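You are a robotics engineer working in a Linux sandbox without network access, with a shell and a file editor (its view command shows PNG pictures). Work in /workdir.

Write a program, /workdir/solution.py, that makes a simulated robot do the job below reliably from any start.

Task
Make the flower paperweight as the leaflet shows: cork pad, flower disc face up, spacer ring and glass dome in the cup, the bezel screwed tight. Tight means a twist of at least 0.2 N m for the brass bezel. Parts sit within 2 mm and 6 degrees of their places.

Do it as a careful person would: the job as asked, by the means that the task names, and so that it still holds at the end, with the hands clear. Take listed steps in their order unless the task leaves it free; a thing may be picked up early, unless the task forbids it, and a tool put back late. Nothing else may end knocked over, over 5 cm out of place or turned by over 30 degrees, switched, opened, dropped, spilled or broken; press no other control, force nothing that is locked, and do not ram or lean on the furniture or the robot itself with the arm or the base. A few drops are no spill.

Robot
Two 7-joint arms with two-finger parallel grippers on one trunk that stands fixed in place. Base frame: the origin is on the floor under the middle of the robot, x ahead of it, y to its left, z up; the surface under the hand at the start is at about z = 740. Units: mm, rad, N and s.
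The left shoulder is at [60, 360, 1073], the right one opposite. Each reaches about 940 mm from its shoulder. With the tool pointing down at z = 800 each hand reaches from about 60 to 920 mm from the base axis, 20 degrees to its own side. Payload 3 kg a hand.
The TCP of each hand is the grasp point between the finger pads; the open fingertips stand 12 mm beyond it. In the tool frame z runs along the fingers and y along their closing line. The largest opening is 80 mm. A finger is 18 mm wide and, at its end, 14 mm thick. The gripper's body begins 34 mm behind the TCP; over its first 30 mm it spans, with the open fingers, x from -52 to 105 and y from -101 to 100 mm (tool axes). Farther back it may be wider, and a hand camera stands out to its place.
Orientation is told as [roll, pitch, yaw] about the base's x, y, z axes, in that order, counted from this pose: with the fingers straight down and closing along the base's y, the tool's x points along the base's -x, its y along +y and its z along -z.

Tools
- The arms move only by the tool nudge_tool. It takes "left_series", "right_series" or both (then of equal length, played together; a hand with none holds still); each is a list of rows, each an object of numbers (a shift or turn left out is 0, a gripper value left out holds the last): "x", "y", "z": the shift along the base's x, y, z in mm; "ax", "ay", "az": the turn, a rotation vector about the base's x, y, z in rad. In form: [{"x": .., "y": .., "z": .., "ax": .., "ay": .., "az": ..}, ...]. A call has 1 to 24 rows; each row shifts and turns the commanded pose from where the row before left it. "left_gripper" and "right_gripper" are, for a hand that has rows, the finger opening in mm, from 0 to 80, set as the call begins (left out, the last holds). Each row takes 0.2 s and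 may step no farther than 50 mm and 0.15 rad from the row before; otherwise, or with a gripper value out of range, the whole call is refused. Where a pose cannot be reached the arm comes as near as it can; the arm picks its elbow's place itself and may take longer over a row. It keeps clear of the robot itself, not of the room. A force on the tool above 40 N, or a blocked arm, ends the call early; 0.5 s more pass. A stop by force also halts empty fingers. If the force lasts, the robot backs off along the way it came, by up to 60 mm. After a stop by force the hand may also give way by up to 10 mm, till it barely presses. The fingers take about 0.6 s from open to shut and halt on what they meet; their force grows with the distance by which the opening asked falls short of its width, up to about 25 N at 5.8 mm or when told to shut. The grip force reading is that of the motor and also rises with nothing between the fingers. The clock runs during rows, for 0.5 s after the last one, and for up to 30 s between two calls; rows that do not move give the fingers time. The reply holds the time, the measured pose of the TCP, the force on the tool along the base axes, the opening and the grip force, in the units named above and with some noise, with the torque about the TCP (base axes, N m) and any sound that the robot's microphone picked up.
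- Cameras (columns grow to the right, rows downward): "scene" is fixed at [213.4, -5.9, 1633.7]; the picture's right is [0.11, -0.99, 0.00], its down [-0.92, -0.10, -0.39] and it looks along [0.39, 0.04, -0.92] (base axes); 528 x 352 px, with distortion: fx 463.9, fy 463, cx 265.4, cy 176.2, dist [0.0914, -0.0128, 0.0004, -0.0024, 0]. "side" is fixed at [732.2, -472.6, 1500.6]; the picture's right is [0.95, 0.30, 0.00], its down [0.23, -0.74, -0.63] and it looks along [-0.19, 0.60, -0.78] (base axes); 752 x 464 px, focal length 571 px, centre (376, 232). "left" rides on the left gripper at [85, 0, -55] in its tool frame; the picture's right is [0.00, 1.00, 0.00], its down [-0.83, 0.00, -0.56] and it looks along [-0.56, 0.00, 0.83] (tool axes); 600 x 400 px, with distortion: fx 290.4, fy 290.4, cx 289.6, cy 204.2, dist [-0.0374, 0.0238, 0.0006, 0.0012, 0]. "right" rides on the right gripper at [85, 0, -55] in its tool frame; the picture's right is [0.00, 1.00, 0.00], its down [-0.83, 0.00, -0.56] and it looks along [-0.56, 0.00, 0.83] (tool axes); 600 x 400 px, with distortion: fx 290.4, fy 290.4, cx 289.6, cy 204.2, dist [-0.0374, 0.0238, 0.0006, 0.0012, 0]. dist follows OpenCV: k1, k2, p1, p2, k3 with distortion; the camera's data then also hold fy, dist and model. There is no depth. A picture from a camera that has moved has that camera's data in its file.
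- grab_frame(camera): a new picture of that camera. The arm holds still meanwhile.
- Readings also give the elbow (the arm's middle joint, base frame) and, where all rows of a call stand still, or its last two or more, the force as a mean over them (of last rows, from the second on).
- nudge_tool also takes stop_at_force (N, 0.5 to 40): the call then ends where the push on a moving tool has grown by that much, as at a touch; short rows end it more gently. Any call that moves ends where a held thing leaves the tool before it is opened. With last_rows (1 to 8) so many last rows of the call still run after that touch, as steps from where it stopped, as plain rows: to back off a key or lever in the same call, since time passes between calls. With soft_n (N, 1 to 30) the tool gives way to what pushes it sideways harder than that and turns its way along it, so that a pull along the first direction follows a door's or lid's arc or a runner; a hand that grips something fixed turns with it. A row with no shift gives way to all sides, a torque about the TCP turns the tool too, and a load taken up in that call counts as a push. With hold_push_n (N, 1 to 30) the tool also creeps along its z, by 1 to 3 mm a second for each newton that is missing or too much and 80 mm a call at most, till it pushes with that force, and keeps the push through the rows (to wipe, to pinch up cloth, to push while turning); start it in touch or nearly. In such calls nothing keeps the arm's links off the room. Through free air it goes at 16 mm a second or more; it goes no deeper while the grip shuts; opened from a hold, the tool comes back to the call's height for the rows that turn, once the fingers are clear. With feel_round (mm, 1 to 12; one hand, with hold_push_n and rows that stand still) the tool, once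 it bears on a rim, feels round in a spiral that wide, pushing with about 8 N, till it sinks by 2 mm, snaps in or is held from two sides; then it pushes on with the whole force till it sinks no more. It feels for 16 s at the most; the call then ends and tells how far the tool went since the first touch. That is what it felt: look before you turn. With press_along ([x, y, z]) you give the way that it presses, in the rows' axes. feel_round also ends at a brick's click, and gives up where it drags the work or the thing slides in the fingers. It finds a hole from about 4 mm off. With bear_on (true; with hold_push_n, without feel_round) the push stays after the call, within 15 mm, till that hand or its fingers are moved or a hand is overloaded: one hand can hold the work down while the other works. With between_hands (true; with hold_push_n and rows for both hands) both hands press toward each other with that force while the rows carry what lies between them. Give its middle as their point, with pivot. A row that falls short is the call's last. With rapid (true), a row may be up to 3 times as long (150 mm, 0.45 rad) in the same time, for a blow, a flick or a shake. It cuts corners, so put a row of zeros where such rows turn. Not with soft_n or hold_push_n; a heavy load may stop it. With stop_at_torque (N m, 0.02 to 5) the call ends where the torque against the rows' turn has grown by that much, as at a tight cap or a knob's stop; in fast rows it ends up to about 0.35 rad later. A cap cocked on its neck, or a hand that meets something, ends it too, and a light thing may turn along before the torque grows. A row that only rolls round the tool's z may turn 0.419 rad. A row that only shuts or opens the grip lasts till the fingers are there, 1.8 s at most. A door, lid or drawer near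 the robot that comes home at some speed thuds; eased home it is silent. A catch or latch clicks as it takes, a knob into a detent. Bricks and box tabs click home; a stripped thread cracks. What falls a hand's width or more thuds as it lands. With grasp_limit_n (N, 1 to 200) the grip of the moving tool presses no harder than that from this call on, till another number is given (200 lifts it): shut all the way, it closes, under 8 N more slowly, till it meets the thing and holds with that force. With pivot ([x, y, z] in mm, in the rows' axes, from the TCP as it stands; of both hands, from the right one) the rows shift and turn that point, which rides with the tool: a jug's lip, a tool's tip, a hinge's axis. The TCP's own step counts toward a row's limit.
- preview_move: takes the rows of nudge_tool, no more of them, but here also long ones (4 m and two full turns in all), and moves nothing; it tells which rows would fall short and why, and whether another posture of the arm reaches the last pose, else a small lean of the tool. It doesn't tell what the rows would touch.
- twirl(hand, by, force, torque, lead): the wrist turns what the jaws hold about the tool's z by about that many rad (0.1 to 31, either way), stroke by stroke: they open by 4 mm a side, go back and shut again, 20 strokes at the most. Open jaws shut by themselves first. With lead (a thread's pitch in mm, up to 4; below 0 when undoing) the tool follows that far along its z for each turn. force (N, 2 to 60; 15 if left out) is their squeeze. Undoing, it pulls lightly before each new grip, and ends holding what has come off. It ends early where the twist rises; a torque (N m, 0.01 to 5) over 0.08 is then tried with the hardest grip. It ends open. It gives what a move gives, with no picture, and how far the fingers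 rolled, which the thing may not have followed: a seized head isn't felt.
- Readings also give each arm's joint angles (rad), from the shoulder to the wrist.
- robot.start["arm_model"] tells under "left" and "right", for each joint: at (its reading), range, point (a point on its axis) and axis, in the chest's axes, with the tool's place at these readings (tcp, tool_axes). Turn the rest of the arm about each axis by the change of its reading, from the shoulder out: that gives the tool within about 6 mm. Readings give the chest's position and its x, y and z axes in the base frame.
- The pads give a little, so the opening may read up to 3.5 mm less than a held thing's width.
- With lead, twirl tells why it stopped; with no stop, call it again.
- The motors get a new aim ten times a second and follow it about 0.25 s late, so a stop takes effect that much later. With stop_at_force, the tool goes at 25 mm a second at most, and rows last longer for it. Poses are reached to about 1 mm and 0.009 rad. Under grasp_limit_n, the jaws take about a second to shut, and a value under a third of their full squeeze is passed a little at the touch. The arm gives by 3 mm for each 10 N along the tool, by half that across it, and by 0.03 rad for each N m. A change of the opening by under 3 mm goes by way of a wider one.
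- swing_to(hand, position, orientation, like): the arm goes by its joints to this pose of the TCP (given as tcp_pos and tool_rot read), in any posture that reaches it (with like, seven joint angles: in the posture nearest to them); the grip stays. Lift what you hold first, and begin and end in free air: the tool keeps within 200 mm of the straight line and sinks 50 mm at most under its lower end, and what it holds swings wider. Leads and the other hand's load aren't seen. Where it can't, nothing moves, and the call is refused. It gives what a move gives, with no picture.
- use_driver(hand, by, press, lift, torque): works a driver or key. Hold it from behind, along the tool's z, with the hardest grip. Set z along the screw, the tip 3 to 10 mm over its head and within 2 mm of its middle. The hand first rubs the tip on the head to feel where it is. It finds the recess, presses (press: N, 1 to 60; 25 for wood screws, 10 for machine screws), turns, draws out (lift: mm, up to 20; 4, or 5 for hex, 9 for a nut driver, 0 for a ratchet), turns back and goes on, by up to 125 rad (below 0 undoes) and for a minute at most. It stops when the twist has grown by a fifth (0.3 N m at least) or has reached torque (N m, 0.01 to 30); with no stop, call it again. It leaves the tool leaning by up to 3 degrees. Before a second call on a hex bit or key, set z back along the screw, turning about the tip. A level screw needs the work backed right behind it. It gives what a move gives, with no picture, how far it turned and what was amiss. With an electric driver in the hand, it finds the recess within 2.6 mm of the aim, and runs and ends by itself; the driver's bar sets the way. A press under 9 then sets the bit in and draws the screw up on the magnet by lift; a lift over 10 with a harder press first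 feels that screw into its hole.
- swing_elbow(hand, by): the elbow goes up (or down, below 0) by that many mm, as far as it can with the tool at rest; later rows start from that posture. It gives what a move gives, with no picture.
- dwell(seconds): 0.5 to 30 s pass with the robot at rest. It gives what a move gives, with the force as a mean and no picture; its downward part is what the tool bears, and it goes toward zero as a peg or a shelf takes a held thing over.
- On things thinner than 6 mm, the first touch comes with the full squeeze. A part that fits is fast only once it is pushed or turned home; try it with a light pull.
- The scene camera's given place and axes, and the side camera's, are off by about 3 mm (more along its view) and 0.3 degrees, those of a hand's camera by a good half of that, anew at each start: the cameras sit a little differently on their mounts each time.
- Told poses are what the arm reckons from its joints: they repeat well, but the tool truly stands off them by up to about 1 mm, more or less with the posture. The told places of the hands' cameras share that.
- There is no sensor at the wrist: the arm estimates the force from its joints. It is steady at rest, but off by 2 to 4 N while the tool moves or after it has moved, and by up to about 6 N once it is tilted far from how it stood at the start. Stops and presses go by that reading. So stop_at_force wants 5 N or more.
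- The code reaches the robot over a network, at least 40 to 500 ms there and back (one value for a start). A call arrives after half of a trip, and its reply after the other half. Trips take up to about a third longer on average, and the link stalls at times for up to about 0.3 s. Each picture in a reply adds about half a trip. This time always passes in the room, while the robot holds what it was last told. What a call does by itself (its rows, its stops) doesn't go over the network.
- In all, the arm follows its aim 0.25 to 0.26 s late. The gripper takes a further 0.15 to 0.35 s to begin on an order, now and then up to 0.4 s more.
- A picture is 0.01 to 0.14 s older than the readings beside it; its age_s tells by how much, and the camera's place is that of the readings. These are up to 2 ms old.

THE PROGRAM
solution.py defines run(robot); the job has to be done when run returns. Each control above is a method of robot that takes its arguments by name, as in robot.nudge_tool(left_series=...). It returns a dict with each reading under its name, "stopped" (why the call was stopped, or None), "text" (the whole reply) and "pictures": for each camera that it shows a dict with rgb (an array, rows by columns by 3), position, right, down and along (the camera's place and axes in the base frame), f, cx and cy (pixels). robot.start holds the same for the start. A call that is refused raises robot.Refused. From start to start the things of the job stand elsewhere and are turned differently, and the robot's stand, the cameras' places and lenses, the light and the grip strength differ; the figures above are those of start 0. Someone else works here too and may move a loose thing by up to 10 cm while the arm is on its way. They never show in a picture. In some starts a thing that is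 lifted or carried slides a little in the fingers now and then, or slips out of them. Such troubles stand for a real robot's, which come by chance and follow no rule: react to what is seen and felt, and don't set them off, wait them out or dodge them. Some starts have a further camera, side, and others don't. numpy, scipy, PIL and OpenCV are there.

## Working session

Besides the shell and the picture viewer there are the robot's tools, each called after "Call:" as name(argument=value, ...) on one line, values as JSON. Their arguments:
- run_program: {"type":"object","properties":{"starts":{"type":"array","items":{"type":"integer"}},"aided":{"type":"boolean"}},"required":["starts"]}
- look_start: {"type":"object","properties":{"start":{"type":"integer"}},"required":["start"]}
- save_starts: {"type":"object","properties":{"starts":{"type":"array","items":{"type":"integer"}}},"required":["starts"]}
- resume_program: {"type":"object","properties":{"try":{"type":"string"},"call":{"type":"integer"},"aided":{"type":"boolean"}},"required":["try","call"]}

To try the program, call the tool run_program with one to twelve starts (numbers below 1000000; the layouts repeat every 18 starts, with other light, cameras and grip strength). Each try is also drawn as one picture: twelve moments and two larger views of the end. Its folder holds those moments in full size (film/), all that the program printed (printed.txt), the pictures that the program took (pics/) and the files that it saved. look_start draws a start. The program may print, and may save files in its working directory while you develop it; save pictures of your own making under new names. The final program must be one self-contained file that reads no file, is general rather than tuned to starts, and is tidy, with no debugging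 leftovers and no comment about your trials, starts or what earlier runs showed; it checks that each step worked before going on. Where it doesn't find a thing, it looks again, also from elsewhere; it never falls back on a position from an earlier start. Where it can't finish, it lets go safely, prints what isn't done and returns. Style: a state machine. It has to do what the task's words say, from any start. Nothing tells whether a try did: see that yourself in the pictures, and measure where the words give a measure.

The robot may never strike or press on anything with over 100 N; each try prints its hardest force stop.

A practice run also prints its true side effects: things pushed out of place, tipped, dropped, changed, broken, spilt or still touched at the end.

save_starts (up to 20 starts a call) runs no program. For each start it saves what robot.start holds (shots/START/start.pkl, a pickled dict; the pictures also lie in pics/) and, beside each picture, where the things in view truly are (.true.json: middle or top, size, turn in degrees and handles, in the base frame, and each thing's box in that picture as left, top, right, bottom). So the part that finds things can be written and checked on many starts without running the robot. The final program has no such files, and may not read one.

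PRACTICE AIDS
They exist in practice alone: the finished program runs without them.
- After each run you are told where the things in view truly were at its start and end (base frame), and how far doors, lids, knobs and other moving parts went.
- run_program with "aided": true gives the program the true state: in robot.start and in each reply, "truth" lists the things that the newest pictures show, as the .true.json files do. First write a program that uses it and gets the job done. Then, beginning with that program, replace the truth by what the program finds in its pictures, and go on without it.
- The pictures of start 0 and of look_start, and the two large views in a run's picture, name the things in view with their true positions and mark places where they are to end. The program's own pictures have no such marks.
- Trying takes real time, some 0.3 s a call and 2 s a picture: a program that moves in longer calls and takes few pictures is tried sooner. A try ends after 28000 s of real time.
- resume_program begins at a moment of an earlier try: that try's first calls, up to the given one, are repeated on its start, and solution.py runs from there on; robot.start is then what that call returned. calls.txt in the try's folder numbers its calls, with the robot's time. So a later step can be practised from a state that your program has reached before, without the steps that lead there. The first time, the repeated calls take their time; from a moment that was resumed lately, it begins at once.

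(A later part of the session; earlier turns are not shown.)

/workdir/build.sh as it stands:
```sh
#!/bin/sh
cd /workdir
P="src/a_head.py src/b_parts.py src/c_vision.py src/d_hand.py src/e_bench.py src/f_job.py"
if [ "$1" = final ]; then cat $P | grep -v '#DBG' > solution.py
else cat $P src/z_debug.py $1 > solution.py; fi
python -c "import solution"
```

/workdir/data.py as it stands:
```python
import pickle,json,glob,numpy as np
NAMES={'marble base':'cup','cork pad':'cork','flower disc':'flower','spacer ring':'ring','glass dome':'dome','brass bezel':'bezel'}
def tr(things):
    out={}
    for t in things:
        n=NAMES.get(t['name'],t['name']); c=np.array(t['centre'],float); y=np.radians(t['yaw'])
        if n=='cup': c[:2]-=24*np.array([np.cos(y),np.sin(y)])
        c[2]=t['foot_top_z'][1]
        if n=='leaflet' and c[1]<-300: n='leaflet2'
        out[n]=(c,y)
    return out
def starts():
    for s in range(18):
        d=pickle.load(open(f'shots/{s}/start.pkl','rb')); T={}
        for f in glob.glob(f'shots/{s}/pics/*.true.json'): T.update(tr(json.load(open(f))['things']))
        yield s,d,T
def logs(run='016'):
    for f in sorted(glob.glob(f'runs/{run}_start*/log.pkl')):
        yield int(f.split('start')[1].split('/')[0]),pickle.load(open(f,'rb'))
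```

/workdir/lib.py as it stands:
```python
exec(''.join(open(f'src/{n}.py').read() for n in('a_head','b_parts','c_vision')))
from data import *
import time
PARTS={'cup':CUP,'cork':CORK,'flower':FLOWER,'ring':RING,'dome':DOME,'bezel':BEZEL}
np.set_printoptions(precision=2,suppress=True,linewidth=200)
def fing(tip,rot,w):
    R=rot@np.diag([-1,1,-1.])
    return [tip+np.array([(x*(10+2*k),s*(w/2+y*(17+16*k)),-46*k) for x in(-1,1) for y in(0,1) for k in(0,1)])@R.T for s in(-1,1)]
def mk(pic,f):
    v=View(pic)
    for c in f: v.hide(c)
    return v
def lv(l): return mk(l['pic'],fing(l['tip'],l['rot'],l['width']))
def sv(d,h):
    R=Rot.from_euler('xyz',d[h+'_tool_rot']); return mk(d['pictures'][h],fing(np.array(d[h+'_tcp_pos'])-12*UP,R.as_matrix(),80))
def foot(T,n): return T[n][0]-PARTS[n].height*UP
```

View /workdir/runs/043_start66/film.png

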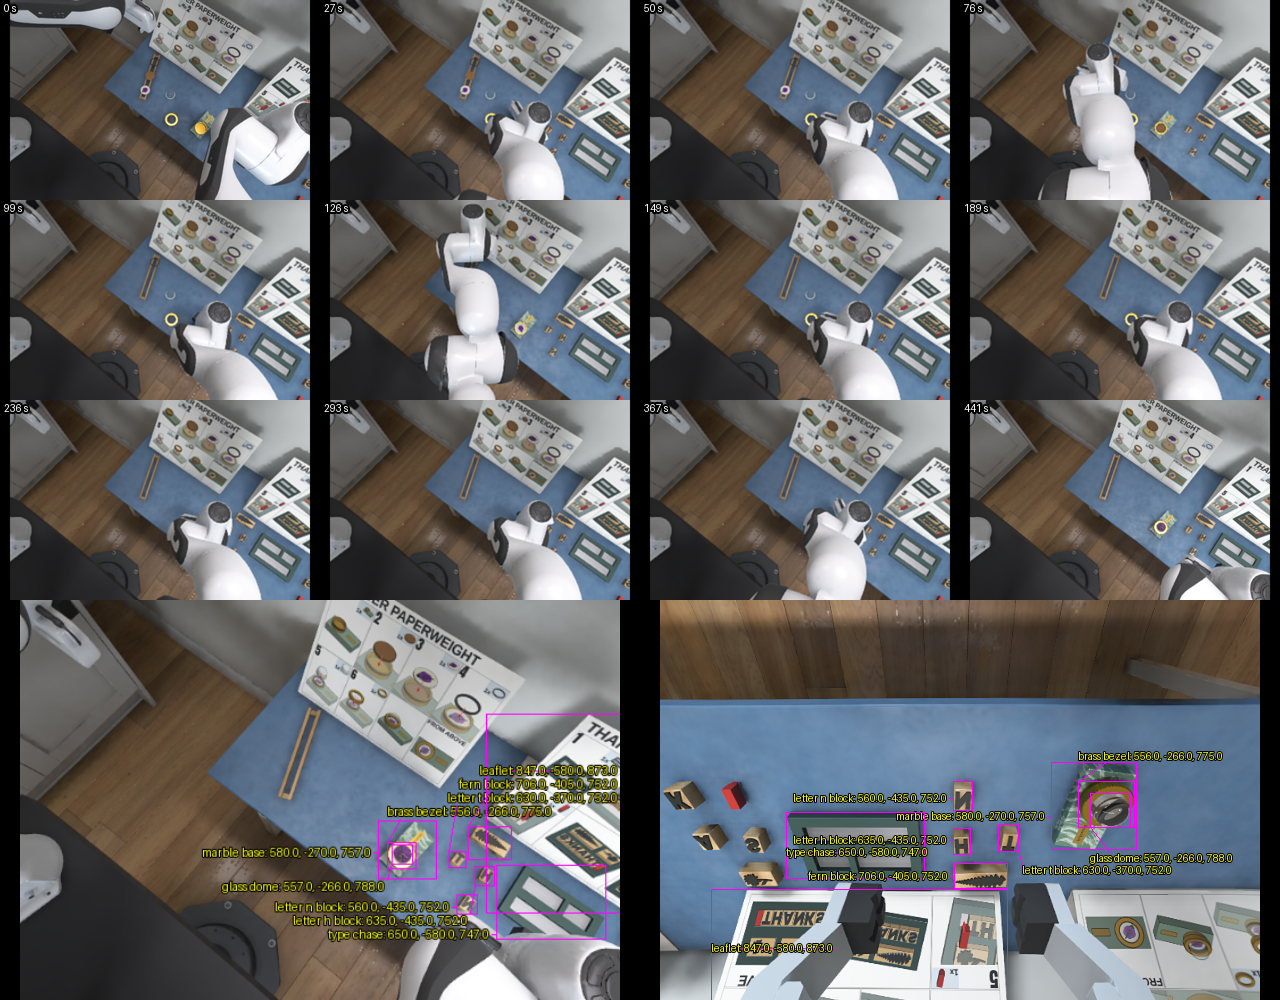

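```bash
cd /workdir; sed -n 200,261p runs/043_start66/calls.txt | awk '{printf "%s:%s%s ", $1,$2,($4=="grab_frame"?"[LOOK]":"")}'; echo; grep -h "Stopped in \(SCREW\|TIGHTEN\)" runs/*/printed.txt | cut -c1-110 | sort | uniq -c; grep -l "Stopped in \(SCREW\|TIGHTEN\)" runs/*/printed.txt; grep "   lid" runs/027_start58/log.txt | cut -c1-150
```

```text
200:334.2 201:335.6 202:338.7 203:340.0 204:343.2 205:343.4[LOOK] 206:344.9 207:346.4 208:348.2 209:349.9 210:353.0 211:354.2 212:357.5 213:357.6[LOOK] 214:359.2 215:360.8 216:362.7 217:364.2 218:367.3 219:368.5 220:371.8 221:371.9[LOOK] 222:373.4 223:375.0 224:376.9 225:378.3 226:380.4 227:381.6 228:382.8 229:384.9 230:385.0[LOOK] 231:386.4 232:388.4 233:389.9 234:391.5 235:393.4 236:394.8 237:397.8 238:399.0 239:402.3 240:402.4[LOOK] 241:404.0 242:405.7 243:407.5 244:409.3 245:411.0 246:412.4 247:417.8 248:421.3 249:422.7 250:425.3 251:425.4[LOOK] 252:427.1 253:428.8 254:430.6 255:432.4 256:433.8 257:435.3 258:436.2 259:437.3 260:438.5 261:440.9 
      1 Stopped in SCREW: stopped in row 8 (right hand): the force on the tool passed its limit at 40 N (the readings 
      1 Stopped in TIGHTEN: stopped in row 10 (right hand): the force on the tool passed its limit at 40 N (the readin
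      1 Stopped in TIGHTEN: stopped in row 3 (left hand): the force on the tool passed its limit at 40 N (the readings
      1 Stopped in TIGHTEN: stopped in row 3 (left hand): the force on the tool passed its limit at 41 N (the readings
      7 Stopped in TIGHTEN: stopped in row 3 (right hand): the force on the tool passed its limit at 40 N (the reading
      1 Stopped in TIGHTEN: stopped in row 4 (right hand): the force on the tool passed its limit at 40 N (the reading
      1 Stopped in TIGHTEN: stopped in row 5 (left hand): the force on the tool passed its limit at 40 N (the readings
      1 Stopped in TIGHTEN: stopped in row 5 (right hand): the force on the tool passed its limit at 40 N (the reading
      2 Stopped in TIGHTEN: stopped in row 7 (left hand): the force on the tool passed its limit at 40 N (the readings
      1 Stopped in TIGHTEN: stopped in row 8 (left hand): the force on the tool passed its limit at 40 N (the readings
      1 Stopped in TIGHTEN: stopped in row 8 (right hand): the force on the tool passed its limit at 40 N (the reading
runs/018_start1/printed.txt
runs/019_start20/printed.txt
runs/019_start27/printed.txt
runs/019_start30/printed.txt
runs/019_start31/printed.txt
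runs/019_start33/printed.txt
runs/022_start42/printed.txt
runs/022_start44/printed.txt
runs/022_start46/printed.txt
runs/022_start49/printed.txt
runs/022_start51/printed.txt
runs/043_start66/printed.txt
   lid 9.05 [-3.6  3.2 12.1] 0.13 -> [-1.4  0.4  9.7] 0.23 None False -1.5 base [704.4  53.9 775. ] -30.3
   lid 8.35 [-2.4  1.6 10.3] 0.21 -> [-2.8 -5.   8.7] 0.23 None False -1.5 base [704.3  53.9 775. ] -30.3
   lid 8.35 [-2.  1. 11.] 0.15 -> [-2.9 -3.8  9.8] 0.16 None False -1.5 base [704.8  53.9 775. ] -30.5
   lid 7.95 [-1.9  0.1 12.1] 0.22 -> [-1.7 -3.5  9.4] 0.0 None False -1.5 base [704.5  54.  775. ] -30.5
   lid 7.75 [-5.6  2.7 12.8] 0.24 -> [-3.2 -2.4 10.2] 0.09 None False -1.5 base [704.9  54.1 775. ] -30.5
   lid 7.35 [-2.8  2.6 12.2] 0.14 -> [-3.6 -1.5 11.2] 0.16 None False -1.5 base [705.   54.1 775. ] -30.3
   lid 6.55 [-3.7  0.7 11.5] 0.15 -> [-3.8 -0.2 11.6] 0.15 None False -1.5 base [705.2  53.8 775. ] -30.3
   lid 6.65 [-3.9  2.2 12.4] 0.13 -> [-2.4 -4.2  8.2] 0.1 None False -1.5 base [705.8  54.  775. ] -30.8
   lid 6.15 [-2.7  0.8 11.2] 0.03 -> [-0.2 -4.7 10.7] 0.27 None False -1.5 base [705.5  53.9 775. ] -30.5
   lid 6.05 [-1.2  1.1 22.8] 0.05 -> [-2.9 -4.  24. ] 0.27 None False -1.5 base [705.9  54.1 775. ] -30.8
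   lid 5.95 [-4.2  2.3 25.2] 0.22 -> [-1.3  0.6  3.2] 0.18 0.28 True -0.0 base [706.4  54.4 775. ] -30.8
```

```bash
cd /workdir; cat > ends.py <<'E'
import sys,glob,cv2,numpy as np,re
from dev import load
from lib import View
ims=[]
for d in sorted(glob.glob(f'runs/{sys.argv[1]}_start*'),key=lambda d:int(d.split('start')[1])):
    f=sorted(glob.glob(d+'/pics/*.png'),key=lambda f:int(f.split('/')[-1].split('_')[0]))[-1]
    im=cv2.imread(f)[110:330,160:420][::-1,::-1]; im=cv2.resize(im,None,fx=1.3,fy=1.3,interpolation=cv2.INTER_CUBIC)
    cv2.putText(im,d.split('start')[1],(5,18),0,.6,(0,0,255),2); ims.append(im)
while len(ims)%4: ims.append(ims[0]*0)
cv2.imwrite('/tmp/a.png',np.vstack([np.hstack(ims[k:k+4]) for k in range(0,len(ims),4)]))
E
python ends.py 043
```

```text
(no output)
```

View /tmp/a.png

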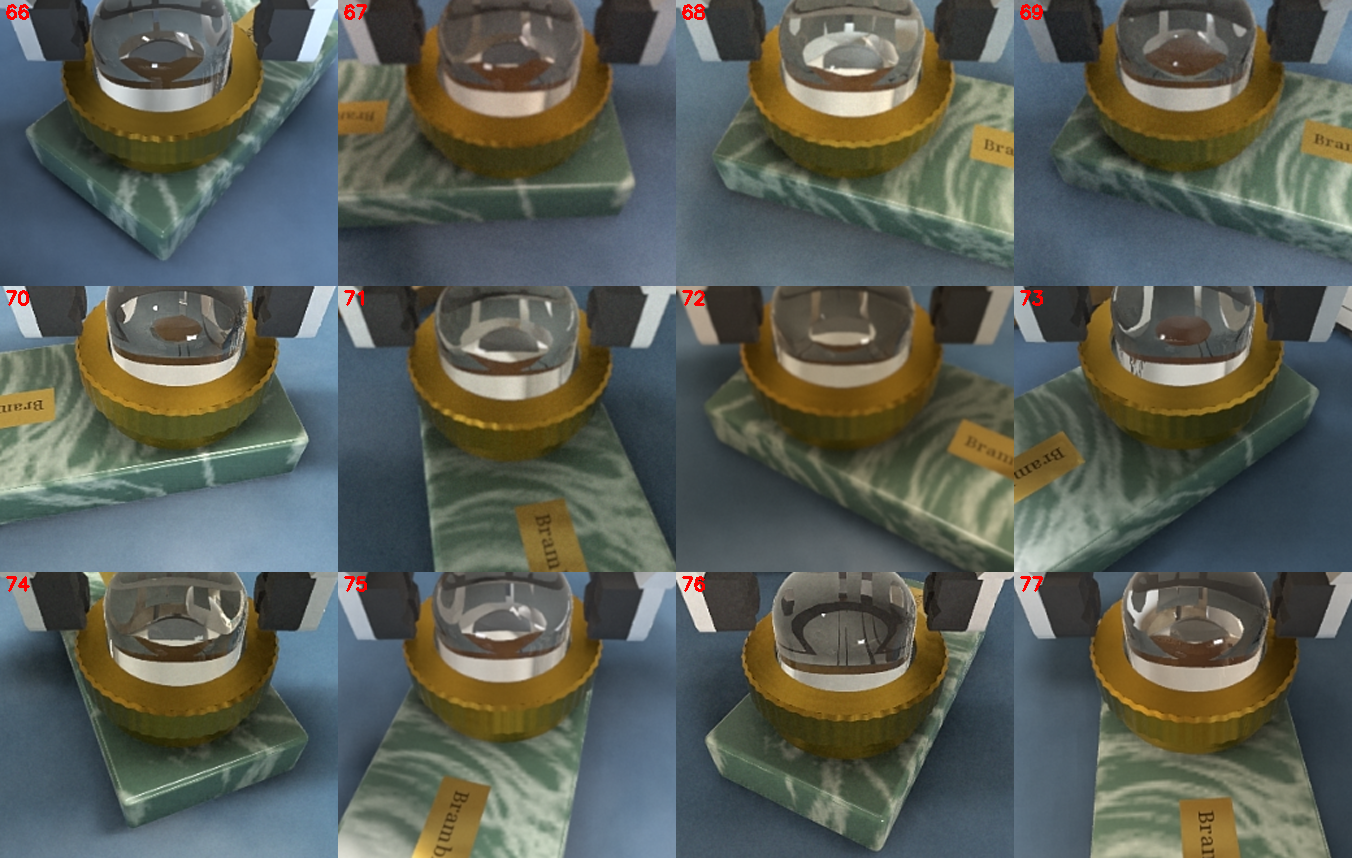

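```bash
cd /workdir; cp solution.py final_043.py; rm -rf src_043; cp -r src src_043; (cat exp/drop2.py; echo 'SEED=11; LAST=4; WHICH=("pad","disc","ring","dome","bezel")') > exp/d3.py; ./build.sh exp/d3.py
```

```text
(no output)
```

Call:
run_program(starts=[0,2,3,6,7,9,11,12,13,15,16,17], aided=true)

```text
start 0: the program ran to its end; ended at 603 s after 317 calls; force stops 0; side effects: none; picture: runs/044_start0/film.png
truly, at the start (base frame, mm): marble base middle [630.0, -59.0, 757.0], turned -133.0 degrees; cork pad middle [607.0, 180.0, 754.0], turned -107.0 degrees; flower disc middle [535.0, 202.0, 753.0], turned -107.0 degrees; spacer ring middle [679.0, 157.0, 753.0], turned -107.0 degrees; glass dome middle [672.0, -184.0, 755.0], turned -8.0 degrees; brass bezel middle [529.0, -207.0, 746.0], turned -144.0 degrees; letter t block middle [630.0, -320.0, 752.0], turned -93.0 degrees; letter n block middle [560.0, -385.0, 752.0], turned -92.0 degrees; disc rest middle [607.0, 180.0, 746.0], turned -107.0 degrees; letter h block middle [635.0, -385.0, 752.0], turned -86.0 degrees; fern block middle [706.0, -355.0, 752.0], turned -88.0 degrees; leaflet middle [844.0, 10.0, 873.0], turned -90.0 degrees; type chase middle [650.0, -530.0, 747.0], turned -90.0 degrees
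truly, at the end (base frame, mm): marble base middle [630.0, -60.0, 757.0], turned -133.0 degrees; cork pad middle [647.0, -42.0, 765.0], turned -105.0 degrees; flower disc middle [647.0, -42.0, 769.0], turned -134.0 degrees; spacer ring middle [646.0, -42.0, 772.0], turned -115.0 degrees; glass dome middle [646.0, -42.0, 788.0], turned 0.0 degrees; brass bezel middle [646.0, -42.0, 778.0], turned -172.0 degrees; letter n block middle [560.0, -385.0, 752.0], turned -92.0 degrees; letter h block middle [635.0, -385.0, 752.0], turned -86.0 degrees; type chase middle [650.0, -530.0, 747.0], turned -90.0 degrees; letter t block middle [630.0, -320.0, 752.0], turned -93.0 degrees; fern block middle [706.0, -355.0, 752.0], turned -88.0 degrees; disc rest middle [607.0, 180.0, 746.0], turned -107.0 degrees; daisy block middle [706.0, -695.0, 752.0], turned -88.0 degrees; leaflet middle [847.0, -530.0, 873.0], turned -90.0 degrees
! drop cork pad row 5 of 7 at 65
Stopped in PLACE: dropped
! drop flower disc row 4 of 8 at 134
Stopped in PLACE: dropped
! drop spacer ring row 5 of 6 at 34
Stopped in PLACE: dropped
! drop glass dome row 3 of 5 at 58
Stopped in PLACE: dropped
! drop brass bezel row 4 of 6 at 67
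Stopped in PLACE: dropped
The paperweight is assembled; its bezel is down on its seat and withstands a twist of 0.28 N m.
! time 602.9

start 2: the program ran to its end; ended at 512 s after 300 calls; force stops 0; side effects: none; picture: runs/044_start2/film.png
truly, at the start (base frame, mm): marble base middle [592.0, 38.0, 757.0], turned 11.0 degrees; cork pad middle [600.0, 159.0, 754.0], turned -85.0 degrees; flower disc middle [525.0, 152.0, 753.0], turned -85.0 degrees; spacer ring middle [675.0, 166.0, 753.0], turned -85.0 degrees; glass dome middle [684.0, -122.0, 755.0], turned -74.0 degrees; brass bezel middle [582.0, -97.0, 746.0], turned 55.0 degrees; disc rest middle [600.0, 159.0, 746.0], turned -85.0 degrees; letter t block middle [630.0, -370.0, 752.0], turned -93.0 degrees; letter n block middle [560.0, -435.0, 752.0], turned -92.0 degrees; letter h block middle [635.0, -435.0, 752.0], turned -86.0 degrees; leaflet middle [844.0, -40.0, 873.0], turned -90.0 degrees; fern block middle [706.0, -405.0, 752.0], turned -88.0 degrees
truly, at the end (base frame, mm): marble base middle [543.0, 22.0, 757.0], turned 12.0 degrees; cork pad middle [520.0, 18.0, 765.0], turned -73.0 degrees; flower disc middle [519.0, 17.0, 769.0], turned 12.0 degrees; spacer ring middle [519.0, 18.0, 772.0], turned -88.0 degrees; glass dome middle [520.0, 18.0, 788.0], turned -75.0 degrees; brass bezel middle [519.0, 18.0, 778.0], turned 59.0 degrees; letter n block middle [560.0, -435.0, 752.0], turned -92.0 degrees; letter h block middle [635.0, -435.0, 752.0], turned -86.0 degrees; letter t block middle [630.0, -370.0, 752.0], turned -93.0 degrees; type chase middle [650.0, -580.0, 747.0], turned -90.0 degrees; fern block middle [706.0, -405.0, 752.0], turned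 -88.0 degrees; disc rest middle [600.0, 159.0, 746.0], turned -85.0 degrees; leaflet middle [847.0, -580.0, 873.0], turned -90.0 degrees
! drop cork pad row 3 of 5 at 64
Stopped in PLACE: dropped
! drop flower disc row 11 of 13 at 20
Stopped in PLACE: dropped
! drop spacer ring row 6 of 7 at 31
Stopped in PLACE: dropped
Stopped in PLACE: stopped in row 3 (right hand): the held thing left the tool; the commanded pose is now the measured one
! drop brass bezel row 0 of 4 at 131
Stopped in PLACE: dropped
The paperweight is assembled; its bezel is down on its seat and withstands a twist of 0.28 N m.
! time 511.6

start 3: the program ran to its end; ended at 848 s after 391 calls; force stops 0; side effects: none; picture: runs/044_start3/film.png
truly, at the start (base frame, mm): marble base middle [673.0, 39.0, 757.0], turned -141.0 degrees; cork pad middle [710.0, 194.0, 754.0], turned -92.0 degrees; flower disc middle [635.0, 197.0, 753.0], turned -92.0 degrees; spacer ring middle [785.0, 192.0, 753.0], turned -92.0 degrees; glass dome middle [665.0, -194.0, 755.0], turned -140.0 degrees; brass bezel middle [643.0, -101.0, 746.0], turned 55.0 degrees; disc rest middle [710.0, 194.0, 746.0], turned -92.0 degrees; letter t block middle [730.0, -270.0, 752.0], turned -93.0 degrees; letter n block middle [660.0, -335.0, 752.0], turned -92.0 degrees; letter h block middle [735.0, -335.0, 752.0], turned -86.0 degrees; fern block middle [806.0, -305.0, 752.0], turned -88.0 degrees; type chase middle [750.0, -480.0, 747.0], turned -90.0 degrees; leaflet middle [948.0, 73.0, 873.0], turned -90.0 degrees
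truly, at the end (base frame, mm): marble base middle [673.0, 39.0, 757.0], turned -141.0 degrees; cork pad middle [692.0, 54.0, 765.0], turned -84.0 degrees; flower disc middle [692.0, 55.0, 769.0], turned -141.0 degrees; spacer ring middle [692.0, 54.0, 772.0], turned -97.0 degrees; glass dome middle [692.0, 55.0, 788.0], turned -143.0 degrees; brass bezel middle [692.0, 54.0, 778.0], turned 66.0 degrees; letter n block middle [660.0, -335.0, 752.0], turned -92.0 degrees; type chase middle [750.0, -480.0, 747.0], turned -90.0 degrees; letter h block middle [735.0, -335.0, 752.0], turned -86.0 degrees; letter t block middle [730.0, -270.0, 752.0], turned -93.0 degrees; disc rest middle [710.0, 194.0, 746.0], turned -92.0 degrees
! drop cork pad row 3 of 5 at 56
Stopped in PLACE: dropped
! drop flower disc row 5 of 7 at 44
Stopped in PLACE: dropped
! drop spacer ring row 3 of 5 at 67
Stopped in PLACE: dropped
! drop glass dome row 6 of 10 at 138
Stopped in PLACE: dropped
! drop brass bezel row 2 of 5 at 99
Stopped in PLACE: dropped
The paperweight is assembled; its bezel is down on its seat and withstands a twist of 0.28 N m.
! time 848.0

start 6: the program ran to its end; ended at 782 s after 315 calls; force stops 0; side effects: none; picture: runs/044_start6/film.png
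truly, at the start (base frame, mm): marble base middle [640.0, -26.0, 757.0], turned 53.0 degrees; cork pad middle [603.0, 225.0, 754.0], turned -103.0 degrees; flower disc middle [530.0, 243.0, 753.0], turned -103.0 degrees; spacer ring middle [675.0, 208.0, 753.0], turned -103.0 degrees; glass dome middle [527.0, 113.0, 755.0], turned -100.0 degrees; brass bezel middle [514.0, -54.0, 746.0], turned 132.0 degrees; letter t block middle [630.0, -270.0, 752.0], turned -93.0 degrees; fern block middle [706.0, -305.0, 752.0], turned -88.0 degrees; letter h block middle [635.0, -335.0, 752.0], turned -86.0 degrees; letter n block middle [560.0, -335.0, 752.0], turned -92.0 degrees; disc rest middle [603.0, 225.0, 746.0], turned -103.0 degrees; leaflet middle [850.0, 43.0, 873.0], turned -90.0 degrees; type chase middle [650.0, -480.0, 747.0], turned -90.0 degrees; leaflet middle [847.0, -480.0, 873.0], turned -90.0 degrees
truly, at the end (base frame, mm): marble base middle [641.0, -27.0, 757.0], turned 54.0 degrees; cork pad middle [628.0, -46.0, 765.0], turned -99.0 degrees; flower disc middle [628.0, -47.0, 769.0], turned 51.0 degrees; spacer ring middle [646.0, 29.0, 755.0], turned -115.0 degrees; glass dome middle [527.0, 113.0, 755.0], turned -100.0 degrees; brass bezel middle [514.0, -54.0, 746.0], turned 132.0 degrees; disc rest middle [603.0, 225.0, 746.0], turned -103.0 degrees; leaflet middle [850.0, 43.0, 873.0], turned -90.0 degrees; letter n block middle [560.0, -335.0, 752.0], turned -92.0 degrees; letter t block middle [630.0, -270.0, 752.0], turned -93.0 degrees; type chase middle [650.0, -480.0, 747.0], turned -90.0 degrees; letter h block middle [635.0, -335.0, 752.0], turned -86.0 degrees; fern block middle [706.0, -305.0, 752.0], turned -88.0 degrees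; daisy block middle [706.0, -645.0, 752.0], turned -88.0 degrees; leaflet middle [847.0, -480.0, 873.0], turned -90.0 degrees
! drop cork pad row 7 of 8 at 35
Stopped in PLACE: dropped
! drop flower disc row 18 of 21 at 45
Stopped in PLACE: dropped
! drop spacer ring row 5 of 8 at 98
Stopped in PLACE: dropped
Stopped in PICK: the spacer ring is not in the fingers
Stopped in PICK: the spacer ring is not in the fingers
Stopped in PICK: the spacer ring is not in the fingers
Stopped in PICK: the spacer ring is not in the fingers
Stopped in PICK: the spacer ring is not in the fingers
Stopped in PICK: the spacer ring is not in the fingers
Stopped while withdrawing: the spacer ring is not in the fingers
Not finished, as the step RECOVER keeps failing: the spacer ring is not in place, the glass dome is not in place, the brass bezel is not in place, the bezel is not tight.
! time 782.0

start 7: the program ran to its end; ended at 580 s after 325 calls; force stops 0; side effects: none; picture: runs/044_start7/film.png
truly, at the start (base frame, mm): marble base middle [607.0, 10.0, 757.0], turned 32.0 degrees; cork pad middle [642.0, 161.0, 754.0], turned -89.0 degrees; flower disc middle [567.0, 160.0, 753.0], turned -89.0 degrees; spacer ring middle [717.0, 162.0, 753.0], turned -89.0 degrees; glass dome middle [723.0, -98.0, 755.0], turned 12.0 degrees; brass bezel middle [694.0, -225.0, 746.0], turned 153.0 degrees; letter t block middle [680.0, -320.0, 752.0], turned -93.0 degrees; letter n block middle [610.0, -385.0, 752.0], turned -92.0 degrees; disc rest middle [642.0, 161.0, 746.0], turned -89.0 degrees; letter h block middle [685.0, -385.0, 752.0], turned -86.0 degrees; fern block middle [756.0, -355.0, 752.0], turned -88.0 degrees; leaflet middle [894.0, 10.0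, 873.0], turned -90.0 degrees; type chase middle [700.0, -530.0, 747.0], turned -90.0 degrees
truly, at the end (base frame, mm): marble base middle [595.0, -68.0, 757.0], turned 34.0 degrees; cork pad middle [574.0, -82.0, 765.0], turned -86.0 degrees; flower disc middle [575.0, -81.0, 769.0], turned 33.0 degrees; spacer ring middle [575.0, -82.0, 772.0], turned -91.0 degrees; glass dome middle [575.0, -81.0, 788.0], turned 12.0 degrees; brass bezel middle [575.0, -82.0, 778.0], turned 153.0 degrees; letter n block middle [610.0, -385.0, 752.0], turned -92.0 degrees; letter h block middle [685.0, -385.0, 752.0], turned -86.0 degrees; letter t block middle [680.0, -320.0, 752.0], turned -93.0 degrees; type chase middle [700.0, -530.0, 747.0], turned -90.0 degrees; fern block middle [756.0, -355.0, 752.0], turned -88.0 degrees; disc rest middle [642.0, 161.0, 746.0], turned -89.0 degrees
! drop cork pad row 4 of 8 at 127
Stopped in PLACE: dropped
! drop flower disc row 15 of 17 at 28
Stopped in PLACE: dropped
! drop spacer ring row 7 of 9 at 64
Stopped in PLACE: dropped
! drop glass dome row 1 of 5 at 118
Stopped in PLACE: dropped
! drop brass bezel row 2 of 6 at 125
Stopped in PLACE: dropped
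The paperweight is assembled; its bezel is down on its seat and withstands a twist of 0.28 N m.
! time 580.0

start 9: the program ran to its end; ended at 660 s after 321 calls; force stops 0; side effects: none; picture: runs/044_start9/film.png
truly, at the start (base frame, mm): marble base middle [633.0, 8.0, 757.0], turned -133.0 degrees; cork pad middle [647.0, 174.0, 754.0], turned -88.0 degrees; flower disc middle [572.0, 171.0, 753.0], turned -88.0 degrees; spacer ring middle [722.0, 176.0, 753.0], turned -88.0 degrees; glass dome middle [748.0, -139.0, 755.0], turned -77.0 degrees; brass bezel middle [579.0, -184.0, 746.0], turned -72.0 degrees; disc rest middle [647.0, 174.0, 746.0], turned -88.0 degrees; letter t block middle [680.0, -320.0, 752.0], turned -93.0 degrees; letter n block middle [610.0, -385.0, 752.0], turned -92.0 degrees; letter h block middle [685.0, -385.0, 752.0], turned -86.0 degrees; fern block middle [756.0, -355.0, 752.0], turned -88.0 degrees
truly, at the end (base frame, mm): marble base middle [634.0, 8.0, 757.0], turned -134.0 degrees; cork pad middle [651.0, 26.0, 765.0], turned -89.0 degrees; flower disc middle [651.0, 26.0, 769.0], turned -133.0 degrees; spacer ring middle [651.0, 26.0, 772.0], turned -89.0 degrees; glass dome middle [650.0, 26.0, 788.0], turned -79.0 degrees; brass bezel middle [650.0, 25.0, 778.0], turned -79.0 degrees; letter n block middle [610.0, -385.0, 752.0], turned -92.0 degrees; letter h block middle [685.0, -385.0, 752.0], turned -86.0 degrees; letter t block middle [680.0, -320.0, 752.0], turned -93.0 degrees; type chase middle [700.0, -530.0, 747.0], turned -90.0 degrees; fern block middle [756.0, -355.0, 752.0], turned -88.0 degrees; disc rest middle [647.0, 174.0, 746.0], turned -88.0 degrees
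! drop cork pad row 4 of 5 at 31
Stopped in PLACE: dropped
! drop flower disc row 3 of 7 at 95
Stopped in PLACE: dropped
! drop spacer ring row 1 of 5 at 134
Stopped in PLACE: dropped
! drop glass dome row 2 of 6 at 128
Stopped in PLACE: dropped
! drop brass bezel row 5 of 7 at 64
Stopped in PLACE: dropped
The paperweight is assembled; its bezel is down on its seat and withstands a twist of 0.28 N m.
! time 659.5

start 11: the program ran to its end; ended at 820 s after 389 calls; force stops 0; side effects: none; picture: runs/044_start11/film.png
truly, at the start (base frame, mm): marble base middle [718.0, -118.0, 757.0], turned -144.0 degrees; cork pad middle [712.0, 200.0, 754.0], turned -76.0 degrees; flower disc middle [639.0, 182.0, 753.0], turned -76.0 degrees; spacer ring middle [785.0, 218.0, 753.0], turned -76.0 degrees; glass dome middle [729.0, 13.0, 755.0], turned -114.0 degrees; brass bezel middle [629.0, 77.0, 746.0], turned 137.0 degrees; letter n block middle [660.0, -335.0, 752.0], turned -92.0 degrees; letter t block middle [730.0, -270.0, 752.0], turned -93.0 degrees; letter h block middle [735.0, -335.0, 752.0], turned -86.0 degrees; disc rest middle [712.0, 200.0, 746.0], turned -76.0 degrees; fern block middle [806.0, -305.0, 752.0], turned -88.0 degrees; type chase middle [750.0, -480.0, 747.0], turned -90.0 degrees
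truly, at the end (base frame, mm): marble base middle [721.0, -119.0, 757.0], turned -144.0 degrees; cork pad middle [740.0, -104.0, 765.0], turned -166.0 degrees; flower disc middle [741.0, -104.0, 769.0], turned -146.0 degrees; spacer ring middle [741.0, -105.0, 772.0], turned -124.0 degrees; glass dome middle [741.0, -105.0, 788.0], turned -79.0 degrees; brass bezel middle [740.0, -105.0, 778.0], turned -66.0 degrees; letter n block middle [660.0, -335.0, 752.0], turned -92.0 degrees; type chase middle [750.0, -480.0, 747.0], turned -90.0 degrees; letter h block middle [735.0, -335.0, 752.0], turned -86.0 degrees; letter t block middle [730.0, -270.0, 752.0], turned -93.0 degrees; disc rest middle [712.0, 200.0, 746.0], turned -76.0 degrees
! drop cork pad row 7 of 9 at 68
Stopped in PLACE: dropped
! drop flower disc row 6 of 10 at 122
Stopped in PLACE: dropped
! drop spacer ring row 9 of 10 at 33
Stopped in PLACE: dropped
! drop glass dome row 2 of 4 at 59
Stopped in PLACE: dropped
! drop brass bezel row 5 of 7 at 61
Stopped in PLACE: dropped
The paperweight is assembled; its bezel is down on its seat and withstands a twist of 0.28 N m.
! time 819.4

start 12: the program ran to its end; ended at 676 s after 367 calls; force stops 0; side effects: none; picture: runs/044_start12/film.png
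truly, at the start (base frame, mm): marble base middle [579.0, -271.0, 757.0], turned -7.0 degrees; cork pad middle [621.0, 63.0, 754.0], turned -69.0 degrees; flower disc middle [550.0, 37.0, 753.0], turned -69.0 degrees; spacer ring middle [691.0, 89.0, 753.0], turned -69.0 degrees; glass dome middle [607.0, -68.0, 755.0], turned 48.0 degrees; brass bezel middle [513.0, -143.0, 746.0], turned -126.0 degrees; disc rest middle [621.0, 63.0, 746.0], turned -69.0 degrees; letter n block middle [560.0, -435.0, 752.0], turned -92.0 degrees; letter h block middle [635.0, -435.0, 752.0], turned -86.0 degrees; letter t block middle [630.0, -370.0, 752.0], turned -93.0 degrees; fern block middle [706.0, -405.0, 752.0], turned -88.0 degrees; leaflet middle [844.0, -40.0, 873.0], turned -90.0 degrees; type chase middle [650.0, -580.0, 747.0], turned -90.0 degrees; leaflet middle [847.0, -580.0, 873.0], turned -90.0 degrees
truly, at the end (base frame, mm): marble base middle [578.0, -273.0, 757.0], turned -6.0 degrees; cork pad middle [554.0, -272.0, 765.0], turned -69.0 degrees; flower disc middle [555.0, -271.0, 769.0], turned -9.0 degrees; spacer ring middle [554.0, -271.0, 772.0], turned -75.0 degrees; glass dome middle [555.0, -271.0, 788.0], turned 49.0 degrees; brass bezel middle [554.0, -271.0, 778.0], turned -127.0 degrees; letter n block middle [560.0, -435.0, 752.0], turned -92.0 degrees; letter h block middle [635.0, -435.0, 752.0], turned -86.0 degrees; letter t block middle [630.0, -370.0, 752.0], turned -93.0 degrees; type chase middle [650.0, -580.0, 747.0], turned -90.0 degrees; fern block middle [706.0, -405.0, 752.0], turned -88.0 degrees; leaflet middle [847.0, -580.0, 873.0], turned -90.0 degrees
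! drop cork pad row 8 of 10 at 67
Stopped in PLACE: dropped
! drop flower disc row 7 of 9 at 68
Stopped in PLACE: dropped
! drop spacer ring row 8 of 11 at 105
Stopped in PLACE: dropped
! drop glass dome row 3 of 6 at 105
Stopped in PLACE: dropped
Stopped in PICK: the brass bezel is not in the fingers
! drop brass bezel row 2 of 4 at 70
Stopped in PLACE: dropped
The paperweight is assembled; its bezel is down on its seat and withstands a twist of 0.28 N m.
! time 676.3

start 13: the program ran to its end; ended at 500 s after 253 calls; force stops 0; side effects: none; picture: runs/044_start13/film.png
truly, at the start (base frame, mm): marble base middle [573.0, -43.0, 757.0], turned 143.0 degrees; cork pad middle [596.0, 140.0, 754.0], turned -62.0 degrees; flower disc middle [530.0, 104.0, 753.0], turned -62.0 degrees; spacer ring middle [662.0, 176.0, 753.0], turned -62.0 degrees; glass dome middle [503.0, -194.0, 755.0], turned -147.0 degrees; brass bezel middle [699.0, -215.0, 746.0], turned -96.0 degrees; disc rest middle [596.0, 140.0, 746.0], turned -62.0 degrees; letter n block middle [560.0, -385.0, 752.0], turned -92.0 degrees; letter t block middle [630.0, -320.0, 752.0], turned -93.0 degrees; letter h block middle [635.0, -385.0, 752.0], turned -86.0 degrees; fern block middle [706.0, -355.0, 752.0], turned -88.0 degrees; leaflet middle [844.0, 10.0, 873.0], turned -90.0 degrees; type chase middle [650.0, -530.0, 747.0], turned -90.0 degrees
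truly, at the end (base frame, mm): marble base middle [573.0, -43.0, 757.0], turned 143.0 degrees; cork pad middle [592.0, -57.0, 765.0], turned -77.0 degrees; flower disc middle [592.0, -57.0, 769.0], turned 144.0 degrees; spacer ring middle [591.0, -57.0, 772.0], turned -59.0 degrees; glass dome middle [593.0, -57.0, 788.0], turned -155.0 degrees; brass bezel middle [592.0, -57.0, 778.0], turned -85.0 degrees; letter n block middle [560.0, -385.0, 752.0], turned -92.0 degrees; letter h block middle [635.0, -385.0, 752.0], turned -86.0 degrees; type chase middle [650.0, -530.0, 747.0], turned -90.0 degrees; letter t block middle [630.0, -320.0, 752.0], turned -93.0 degrees; fern block middle [706.0, -355.0, 752.0], turned -88.0 degrees; disc rest middle [596.0, 140.0, 746.0], turned -62.0 degrees; daisy block middle [706.0, -695.0, 752.0], turned -88.0 degrees; leaflet middle [847.0, -530.0, 873.0], turned -90.0 degrees
! drop cork pad row 3 of 6 at 99
Stopped in PLACE: dropped
Stopped in PLACE: stopped in row 8 (left hand): the held thing left the tool; the commanded pose is now the measured one
! drop spacer ring row 6 of 7 at 36
Stopped in PLACE: dropped
! drop glass dome row 4 of 5 at 34
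Stopped in PLACE: dropped
! drop brass bezel row 5 of 6 at 32
Stopped in PLACE: dropped
The paperweight is assembled; its bezel is down on its seat and withstands a twist of 0.28 N m.
! time 499.7

start 15: the program ran to its end; ended at 445 s after 176 calls; force stops 0; side effects: none; picture: runs/044_start15/film.png
truly, at the start (base frame, mm): marble base middle [676.0, -198.0, 757.0], turned -67.0 degrees; cork pad middle [650.0, 190.0, 754.0], turned -98.0 degrees; flower disc middle [575.0, 200.0, 753.0], turned -98.0 degrees; spacer ring middle [724.0, 179.0, 753.0], turned -98.0 degrees; glass dome middle [691.0, -64.0, 755.0], turned -122.0 degrees; brass bezel middle [567.0, 80.0, 746.0], turned 137.0 degrees; letter n block middle [610.0, -385.0, 752.0], turned -92.0 degrees; letter t block middle [680.0, -320.0, 752.0], turned -93.0 degrees; letter h block middle [685.0, -385.0, 752.0], turned -86.0 degrees; fern block middle [756.0, -355.0, 752.0], turned -88.0 degrees; type chase middle [700.0, -530.0, 747.0], turned -90.0 degrees; disc rest middle [650.0, 190.0, 746.0], turned -98.0 degrees; leaflet middle [897.0, -530.0, 873.0], turned -90.0 degrees
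truly, at the end (base frame, mm): marble base middle [676.0, -198.0, 757.0], turned -67.0 degrees; cork pad middle [667.0, -177.0, 765.0], turned -126.0 degrees; flower disc middle [666.0, -176.0, 769.0], turned -64.0 degrees; spacer ring middle [688.0, -73.0, 757.0], turned -124.0 degrees; glass dome middle [691.0, -64.0, 755.0], turned -122.0 degrees; brass bezel middle [567.0, 80.0, 746.0], turned 137.0 degrees; letter n block middle [610.0, -385.0, 752.0], turned -92.0 degrees; letter h block middle [685.0, -385.0, 752.0], turned -86.0 degrees; letter t block middle [680.0, -320.0, 752.0], turned -93.0 degrees; type chase middle [700.0, -530.0, 747.0], turned -90.0 degrees; fern block middle [756.0, -355.0, 752.0], turned -88.0 degrees; disc rest middle [650.0, 190.0, 746.0], turned -98.0 degrees
! drop cork pad row 8 of 11 at 101
Stopped in PLACE: dropped
! drop flower disc row 10 of 12 at 65
Stopped in PLACE: dropped
Stopped in PLACE: stopped in row 2 (right hand): the held thing left the tool; the commanded pose is now the measured one
! drop spacer ring row 7 of 11 at 134
Stopped in PLACE: dropped
Not finished, as no hand can get at the spacer ring: the spacer ring is not in place, the glass dome is not in place, the brass bezel is not in place, the bezel is not ti
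! time 444.5

start 16: the program ran to its end; ended at 752 s after 391 calls; force stops 0; side effects: none; picture: runs/044_start16/film.png
truly, at the start (base frame, mm): marble base middle [747.0, 90.0, 757.0], turned 101.0 degrees; cork pad middle [760.0, 229.0, 754.0], turned -96.0 degrees; flower disc middle [686.0, 236.0, 753.0], turned -96.0 degrees; spacer ring middle [835.0, 221.0, 753.0], turned -96.0 degrees; glass dome middle [840.0, -110.0, 755.0], turned 62.0 degrees; brass bezel middle [693.0, -32.0, 746.0], turned -140.0 degrees; letter n block middle [710.0, -285.0, 752.0], turned -92.0 degrees; letter t block middle [780.0, -220.0, 752.0], turned -93.0 degrees; disc rest middle [760.0, 229.0, 746.0], turned -96.0 degrees; letter h block middle [785.0, -285.0, 752.0], turned -86.0 degrees; fern block middle [856.0, -255.0, 752.0], turned -88.0 degrees
truly, at the end (base frame, mm): marble base middle [746.0, 89.0, 757.0], turned 101.0 degrees; cork pad middle [751.0, 66.0, 765.0], turned -113.0 degrees; flower disc middle [751.0, 66.0, 769.0], turned 100.0 degrees; spacer ring middle [750.0, 66.0, 772.0], turned -84.0 degrees; glass dome middle [751.0, 66.0, 788.0], turned 71.0 degrees; brass bezel middle [751.0, 66.0, 778.0], turned -136.0 degrees; letter n block middle [710.0, -285.0, 752.0], turned -92.0 degrees; type chase middle [800.0, -430.0, 747.0], turned -90.0 degrees; letter h block middle [785.0, -285.0, 752.0], turned -86.0 degrees
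! drop cork pad row 1 of 5 at 129
Stopped in PLACE: dropped
Stopped in PICK: the cork pad is not in the fingers
! drop flower disc row 20 of 22 at 17
Stopped in PLACE: dropped
! drop spacer ring row 4 of 6 at 61
Stopped in PLACE: dropped
! drop glass dome row 2 of 6 at 133
Stopped in PLACE: dropped
! drop brass bezel row 1 of 4 at 88
Stopped in PLACE: dropped
The paperweight is assembled; its bezel is down on its seat and withstands a twist of 0.28 N m.
! time 752.0

start 17: the program ran to its end; ended at 673 s after 338 calls; force stops 0; side effects: none; picture: runs/044_start17/film.png
truly, at the start (base frame, mm): marble base middle [586.0, 67.0, 757.0], turned -106.0 degrees; cork pad middle [670.0, 218.0, 754.0], turned -72.0 degrees; flower disc middle [598.0, 195.0, 753.0], turned -72.0 degrees; spacer ring middle [741.0, 241.0, 753.0], turned -72.0 degrees; glass dome middle [663.0, -132.0, 755.0], turned -137.0 degrees; brass bezel middle [556.0, -122.0, 746.0], turned 170.0 degrees; disc rest middle [670.0, 218.0, 746.0], turned -72.0 degrees; letter n block middle [610.0, -335.0, 752.0], turned -92.0 degrees; letter t block middle [680.0, -270.0, 752.0], turned -93.0 degrees; letter h block middle [685.0, -335.0, 752.0], turned -86.0 degrees; fern block middle [756.0, -305.0, 752.0], turned -88.0 degrees
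truly, at the end (base frame, mm): marble base middle [586.0, 66.0, 757.0], turned -106.0 degrees; cork pad middle [593.0, 89.0, 765.0], turned -72.0 degrees; flower disc middle [594.0, 89.0, 769.0], turned -105.0 degrees; spacer ring middle [593.0, 89.0, 772.0], turned -82.0 degrees; glass dome middle [594.0, 89.0, 788.0], turned 8.0 degrees; brass bezel middle [593.0, 89.0, 778.0], turned 170.0 degrees; letter n block middle [610.0, -335.0, 752.0], turned -92.0 degrees; type chase middle [700.0, -480.0, 747.0], turned -90.0 degrees; letter h block middle [685.0, -335.0, 752.0], turned -86.0 degrees; letter t block middle [680.0, -270.0, 752.0], turned -93.0 degrees; disc rest middle [670.0, 218.0, 746.0], turned -72.0 degrees; fern block middle [756.0, -305.0, 752.0], turned -88.0 degrees; daisy block middle [756.0, -645.0, 752.0], turned -88.0 degrees
! drop cork pad row 4 of 5 at 31
Stopped in PLACE: dropped
! drop flower disc row 2 of 5 at 64
Stopped in PLACE: dropped
! drop spacer ring row 4 of 7 at 91
Stopped in PLACE: dropped
! drop glass dome row 5 of 7 at 66
Stopped in PLACE: dropped
! drop brass bezel row 4 of 7 at 93
Stopped in PLACE: dropped
The paperweight is assembled; its bezel is down on its seat and withstands a twist of 0.28 N m.
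! time 673.0
```

```bash
cd /workdir; ./build.sh final; cat runs/044_start*/printed.txt | grep -c '! drop'; for s in 6 15; do echo "== $s"; grep -v -e "settle" -e "brass bezel \[" -e "glass dome \[" -e "   cup " runs/044_start$s/log.txt | awk '/! drop/{buf=""} {buf=buf $0 "\n"} END{printf "%s", buf}' | head -64 | cut -c1-110; done
```

```text
54
== 6
! drop spacer ring row 5 of 8 at 98
Stopped in PLACE: dropped
RECOVER spacer ring left
   fell at [[626.0, -45.0, 785.0], [646.0, 50.0, 784.0]] 63.3
CHECK spacer ring left
   TRUTH spacer ring [646, 29, 756, 41]
   look 21 left
   see cup 0.99 [627.  -46.6 775. ] 0.0
   see spacer ring 0.54 [624.4 -45.4 770.2] 0.0
   above seat -inf
   see spacer ring 0.64 [627.7 -46.7 772.2] 0.0
SWEEP_IN spacer ring left
SURVEY spacer ring left
   TRUTH spacer ring [646, 29, 755, 41]
   look 22 left
   look 23 right
   look 24 left
   look 25 right
CHECK spacer ring left
   look 26 left
   see cup 0.98 [628.1 -47.6 775.2] 0.0
   see spacer ring 0.49 [626.3 -45.5 770.4] 0.0
   above seat -inf
   see spacer ring 0.55 [628.9 -48.3 771.9] 0.0
SURVEY spacer ring left
   look 27 left
   look 28 right
   look 29 left
   look 30 right
   spacer ring [651.  28. 754.] 0.348
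CHOOSE spacer ring left
PICK spacer ring left
   look 31 left
   see spacer ring 0.94 [647.9  26.8 753.8] 41.1
   stance -1.09 0.0 0.3 596
   grip 0.7
Stopped in PICK: the spacer ring is not in the fingers
RECOVER spacer ring left
   fell at [[644.0, 35.0, 762.0]] 0.7
SURVEY spacer ring left
   look 32 left
   look 33 right
   look 34 left
   look 35 right
   spacer ring [650.  27. 754.] 0.333
CHOOSE spacer ring left
PICK spacer ring left
   look 36 left
   see spacer ring 0.94 [647.8  26.8 753.8] 41.3
   stance -1.05 0.0 0.3 596
   grip 0.0
Stopped in PICK: the spacer ring is not in the fingers
RECOVER spacer ring left
   fell at [[642.0, 35.0, 762.0]] 0.0
SURVEY spacer ring left
   look 37 left
   look 38 right
   look 39 left
   look 40 right
   spacer ring [650.  27. 754.] 0.342
CHOOSE spacer ring left
PICK spacer ring left
   look 41 left
   see spacer ring 0.92 [647.8  26.7 753.8] 39.5
== 15
! drop spacer ring row 7 of 11 at 134
Stopped in PLACE: dropped
RECOVER spacer ring left
   fell at [[664.0, -176.0, 785.0], [687.0, -45.0, 784.0]] 63.4
CHECK spacer ring left
   TRUTH spacer ring [688, -73, 757, 47]
   look 30 left
   see cup 0.97 [ 665.  -175.3  775.3] 0.0
   see spacer ring 0.53 [ 666.8 -177.7  770.5] 0.0
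   above seat -inf
   see spacer ring 0.54 [ 665.5 -175.9  772.8] 0.0
SURVEY spacer ring left
   look 31 left
   look 32 right
   look 33 left
   look 34 right
   spacer ring [689. -73. 754.] 0.327
CHOOSE spacer ring left
DRAG spacer ring left
Not finished, as no hand can get at the spacer ring: the spacer ring is not in place, the glass dome is not in
! time 444.5
```

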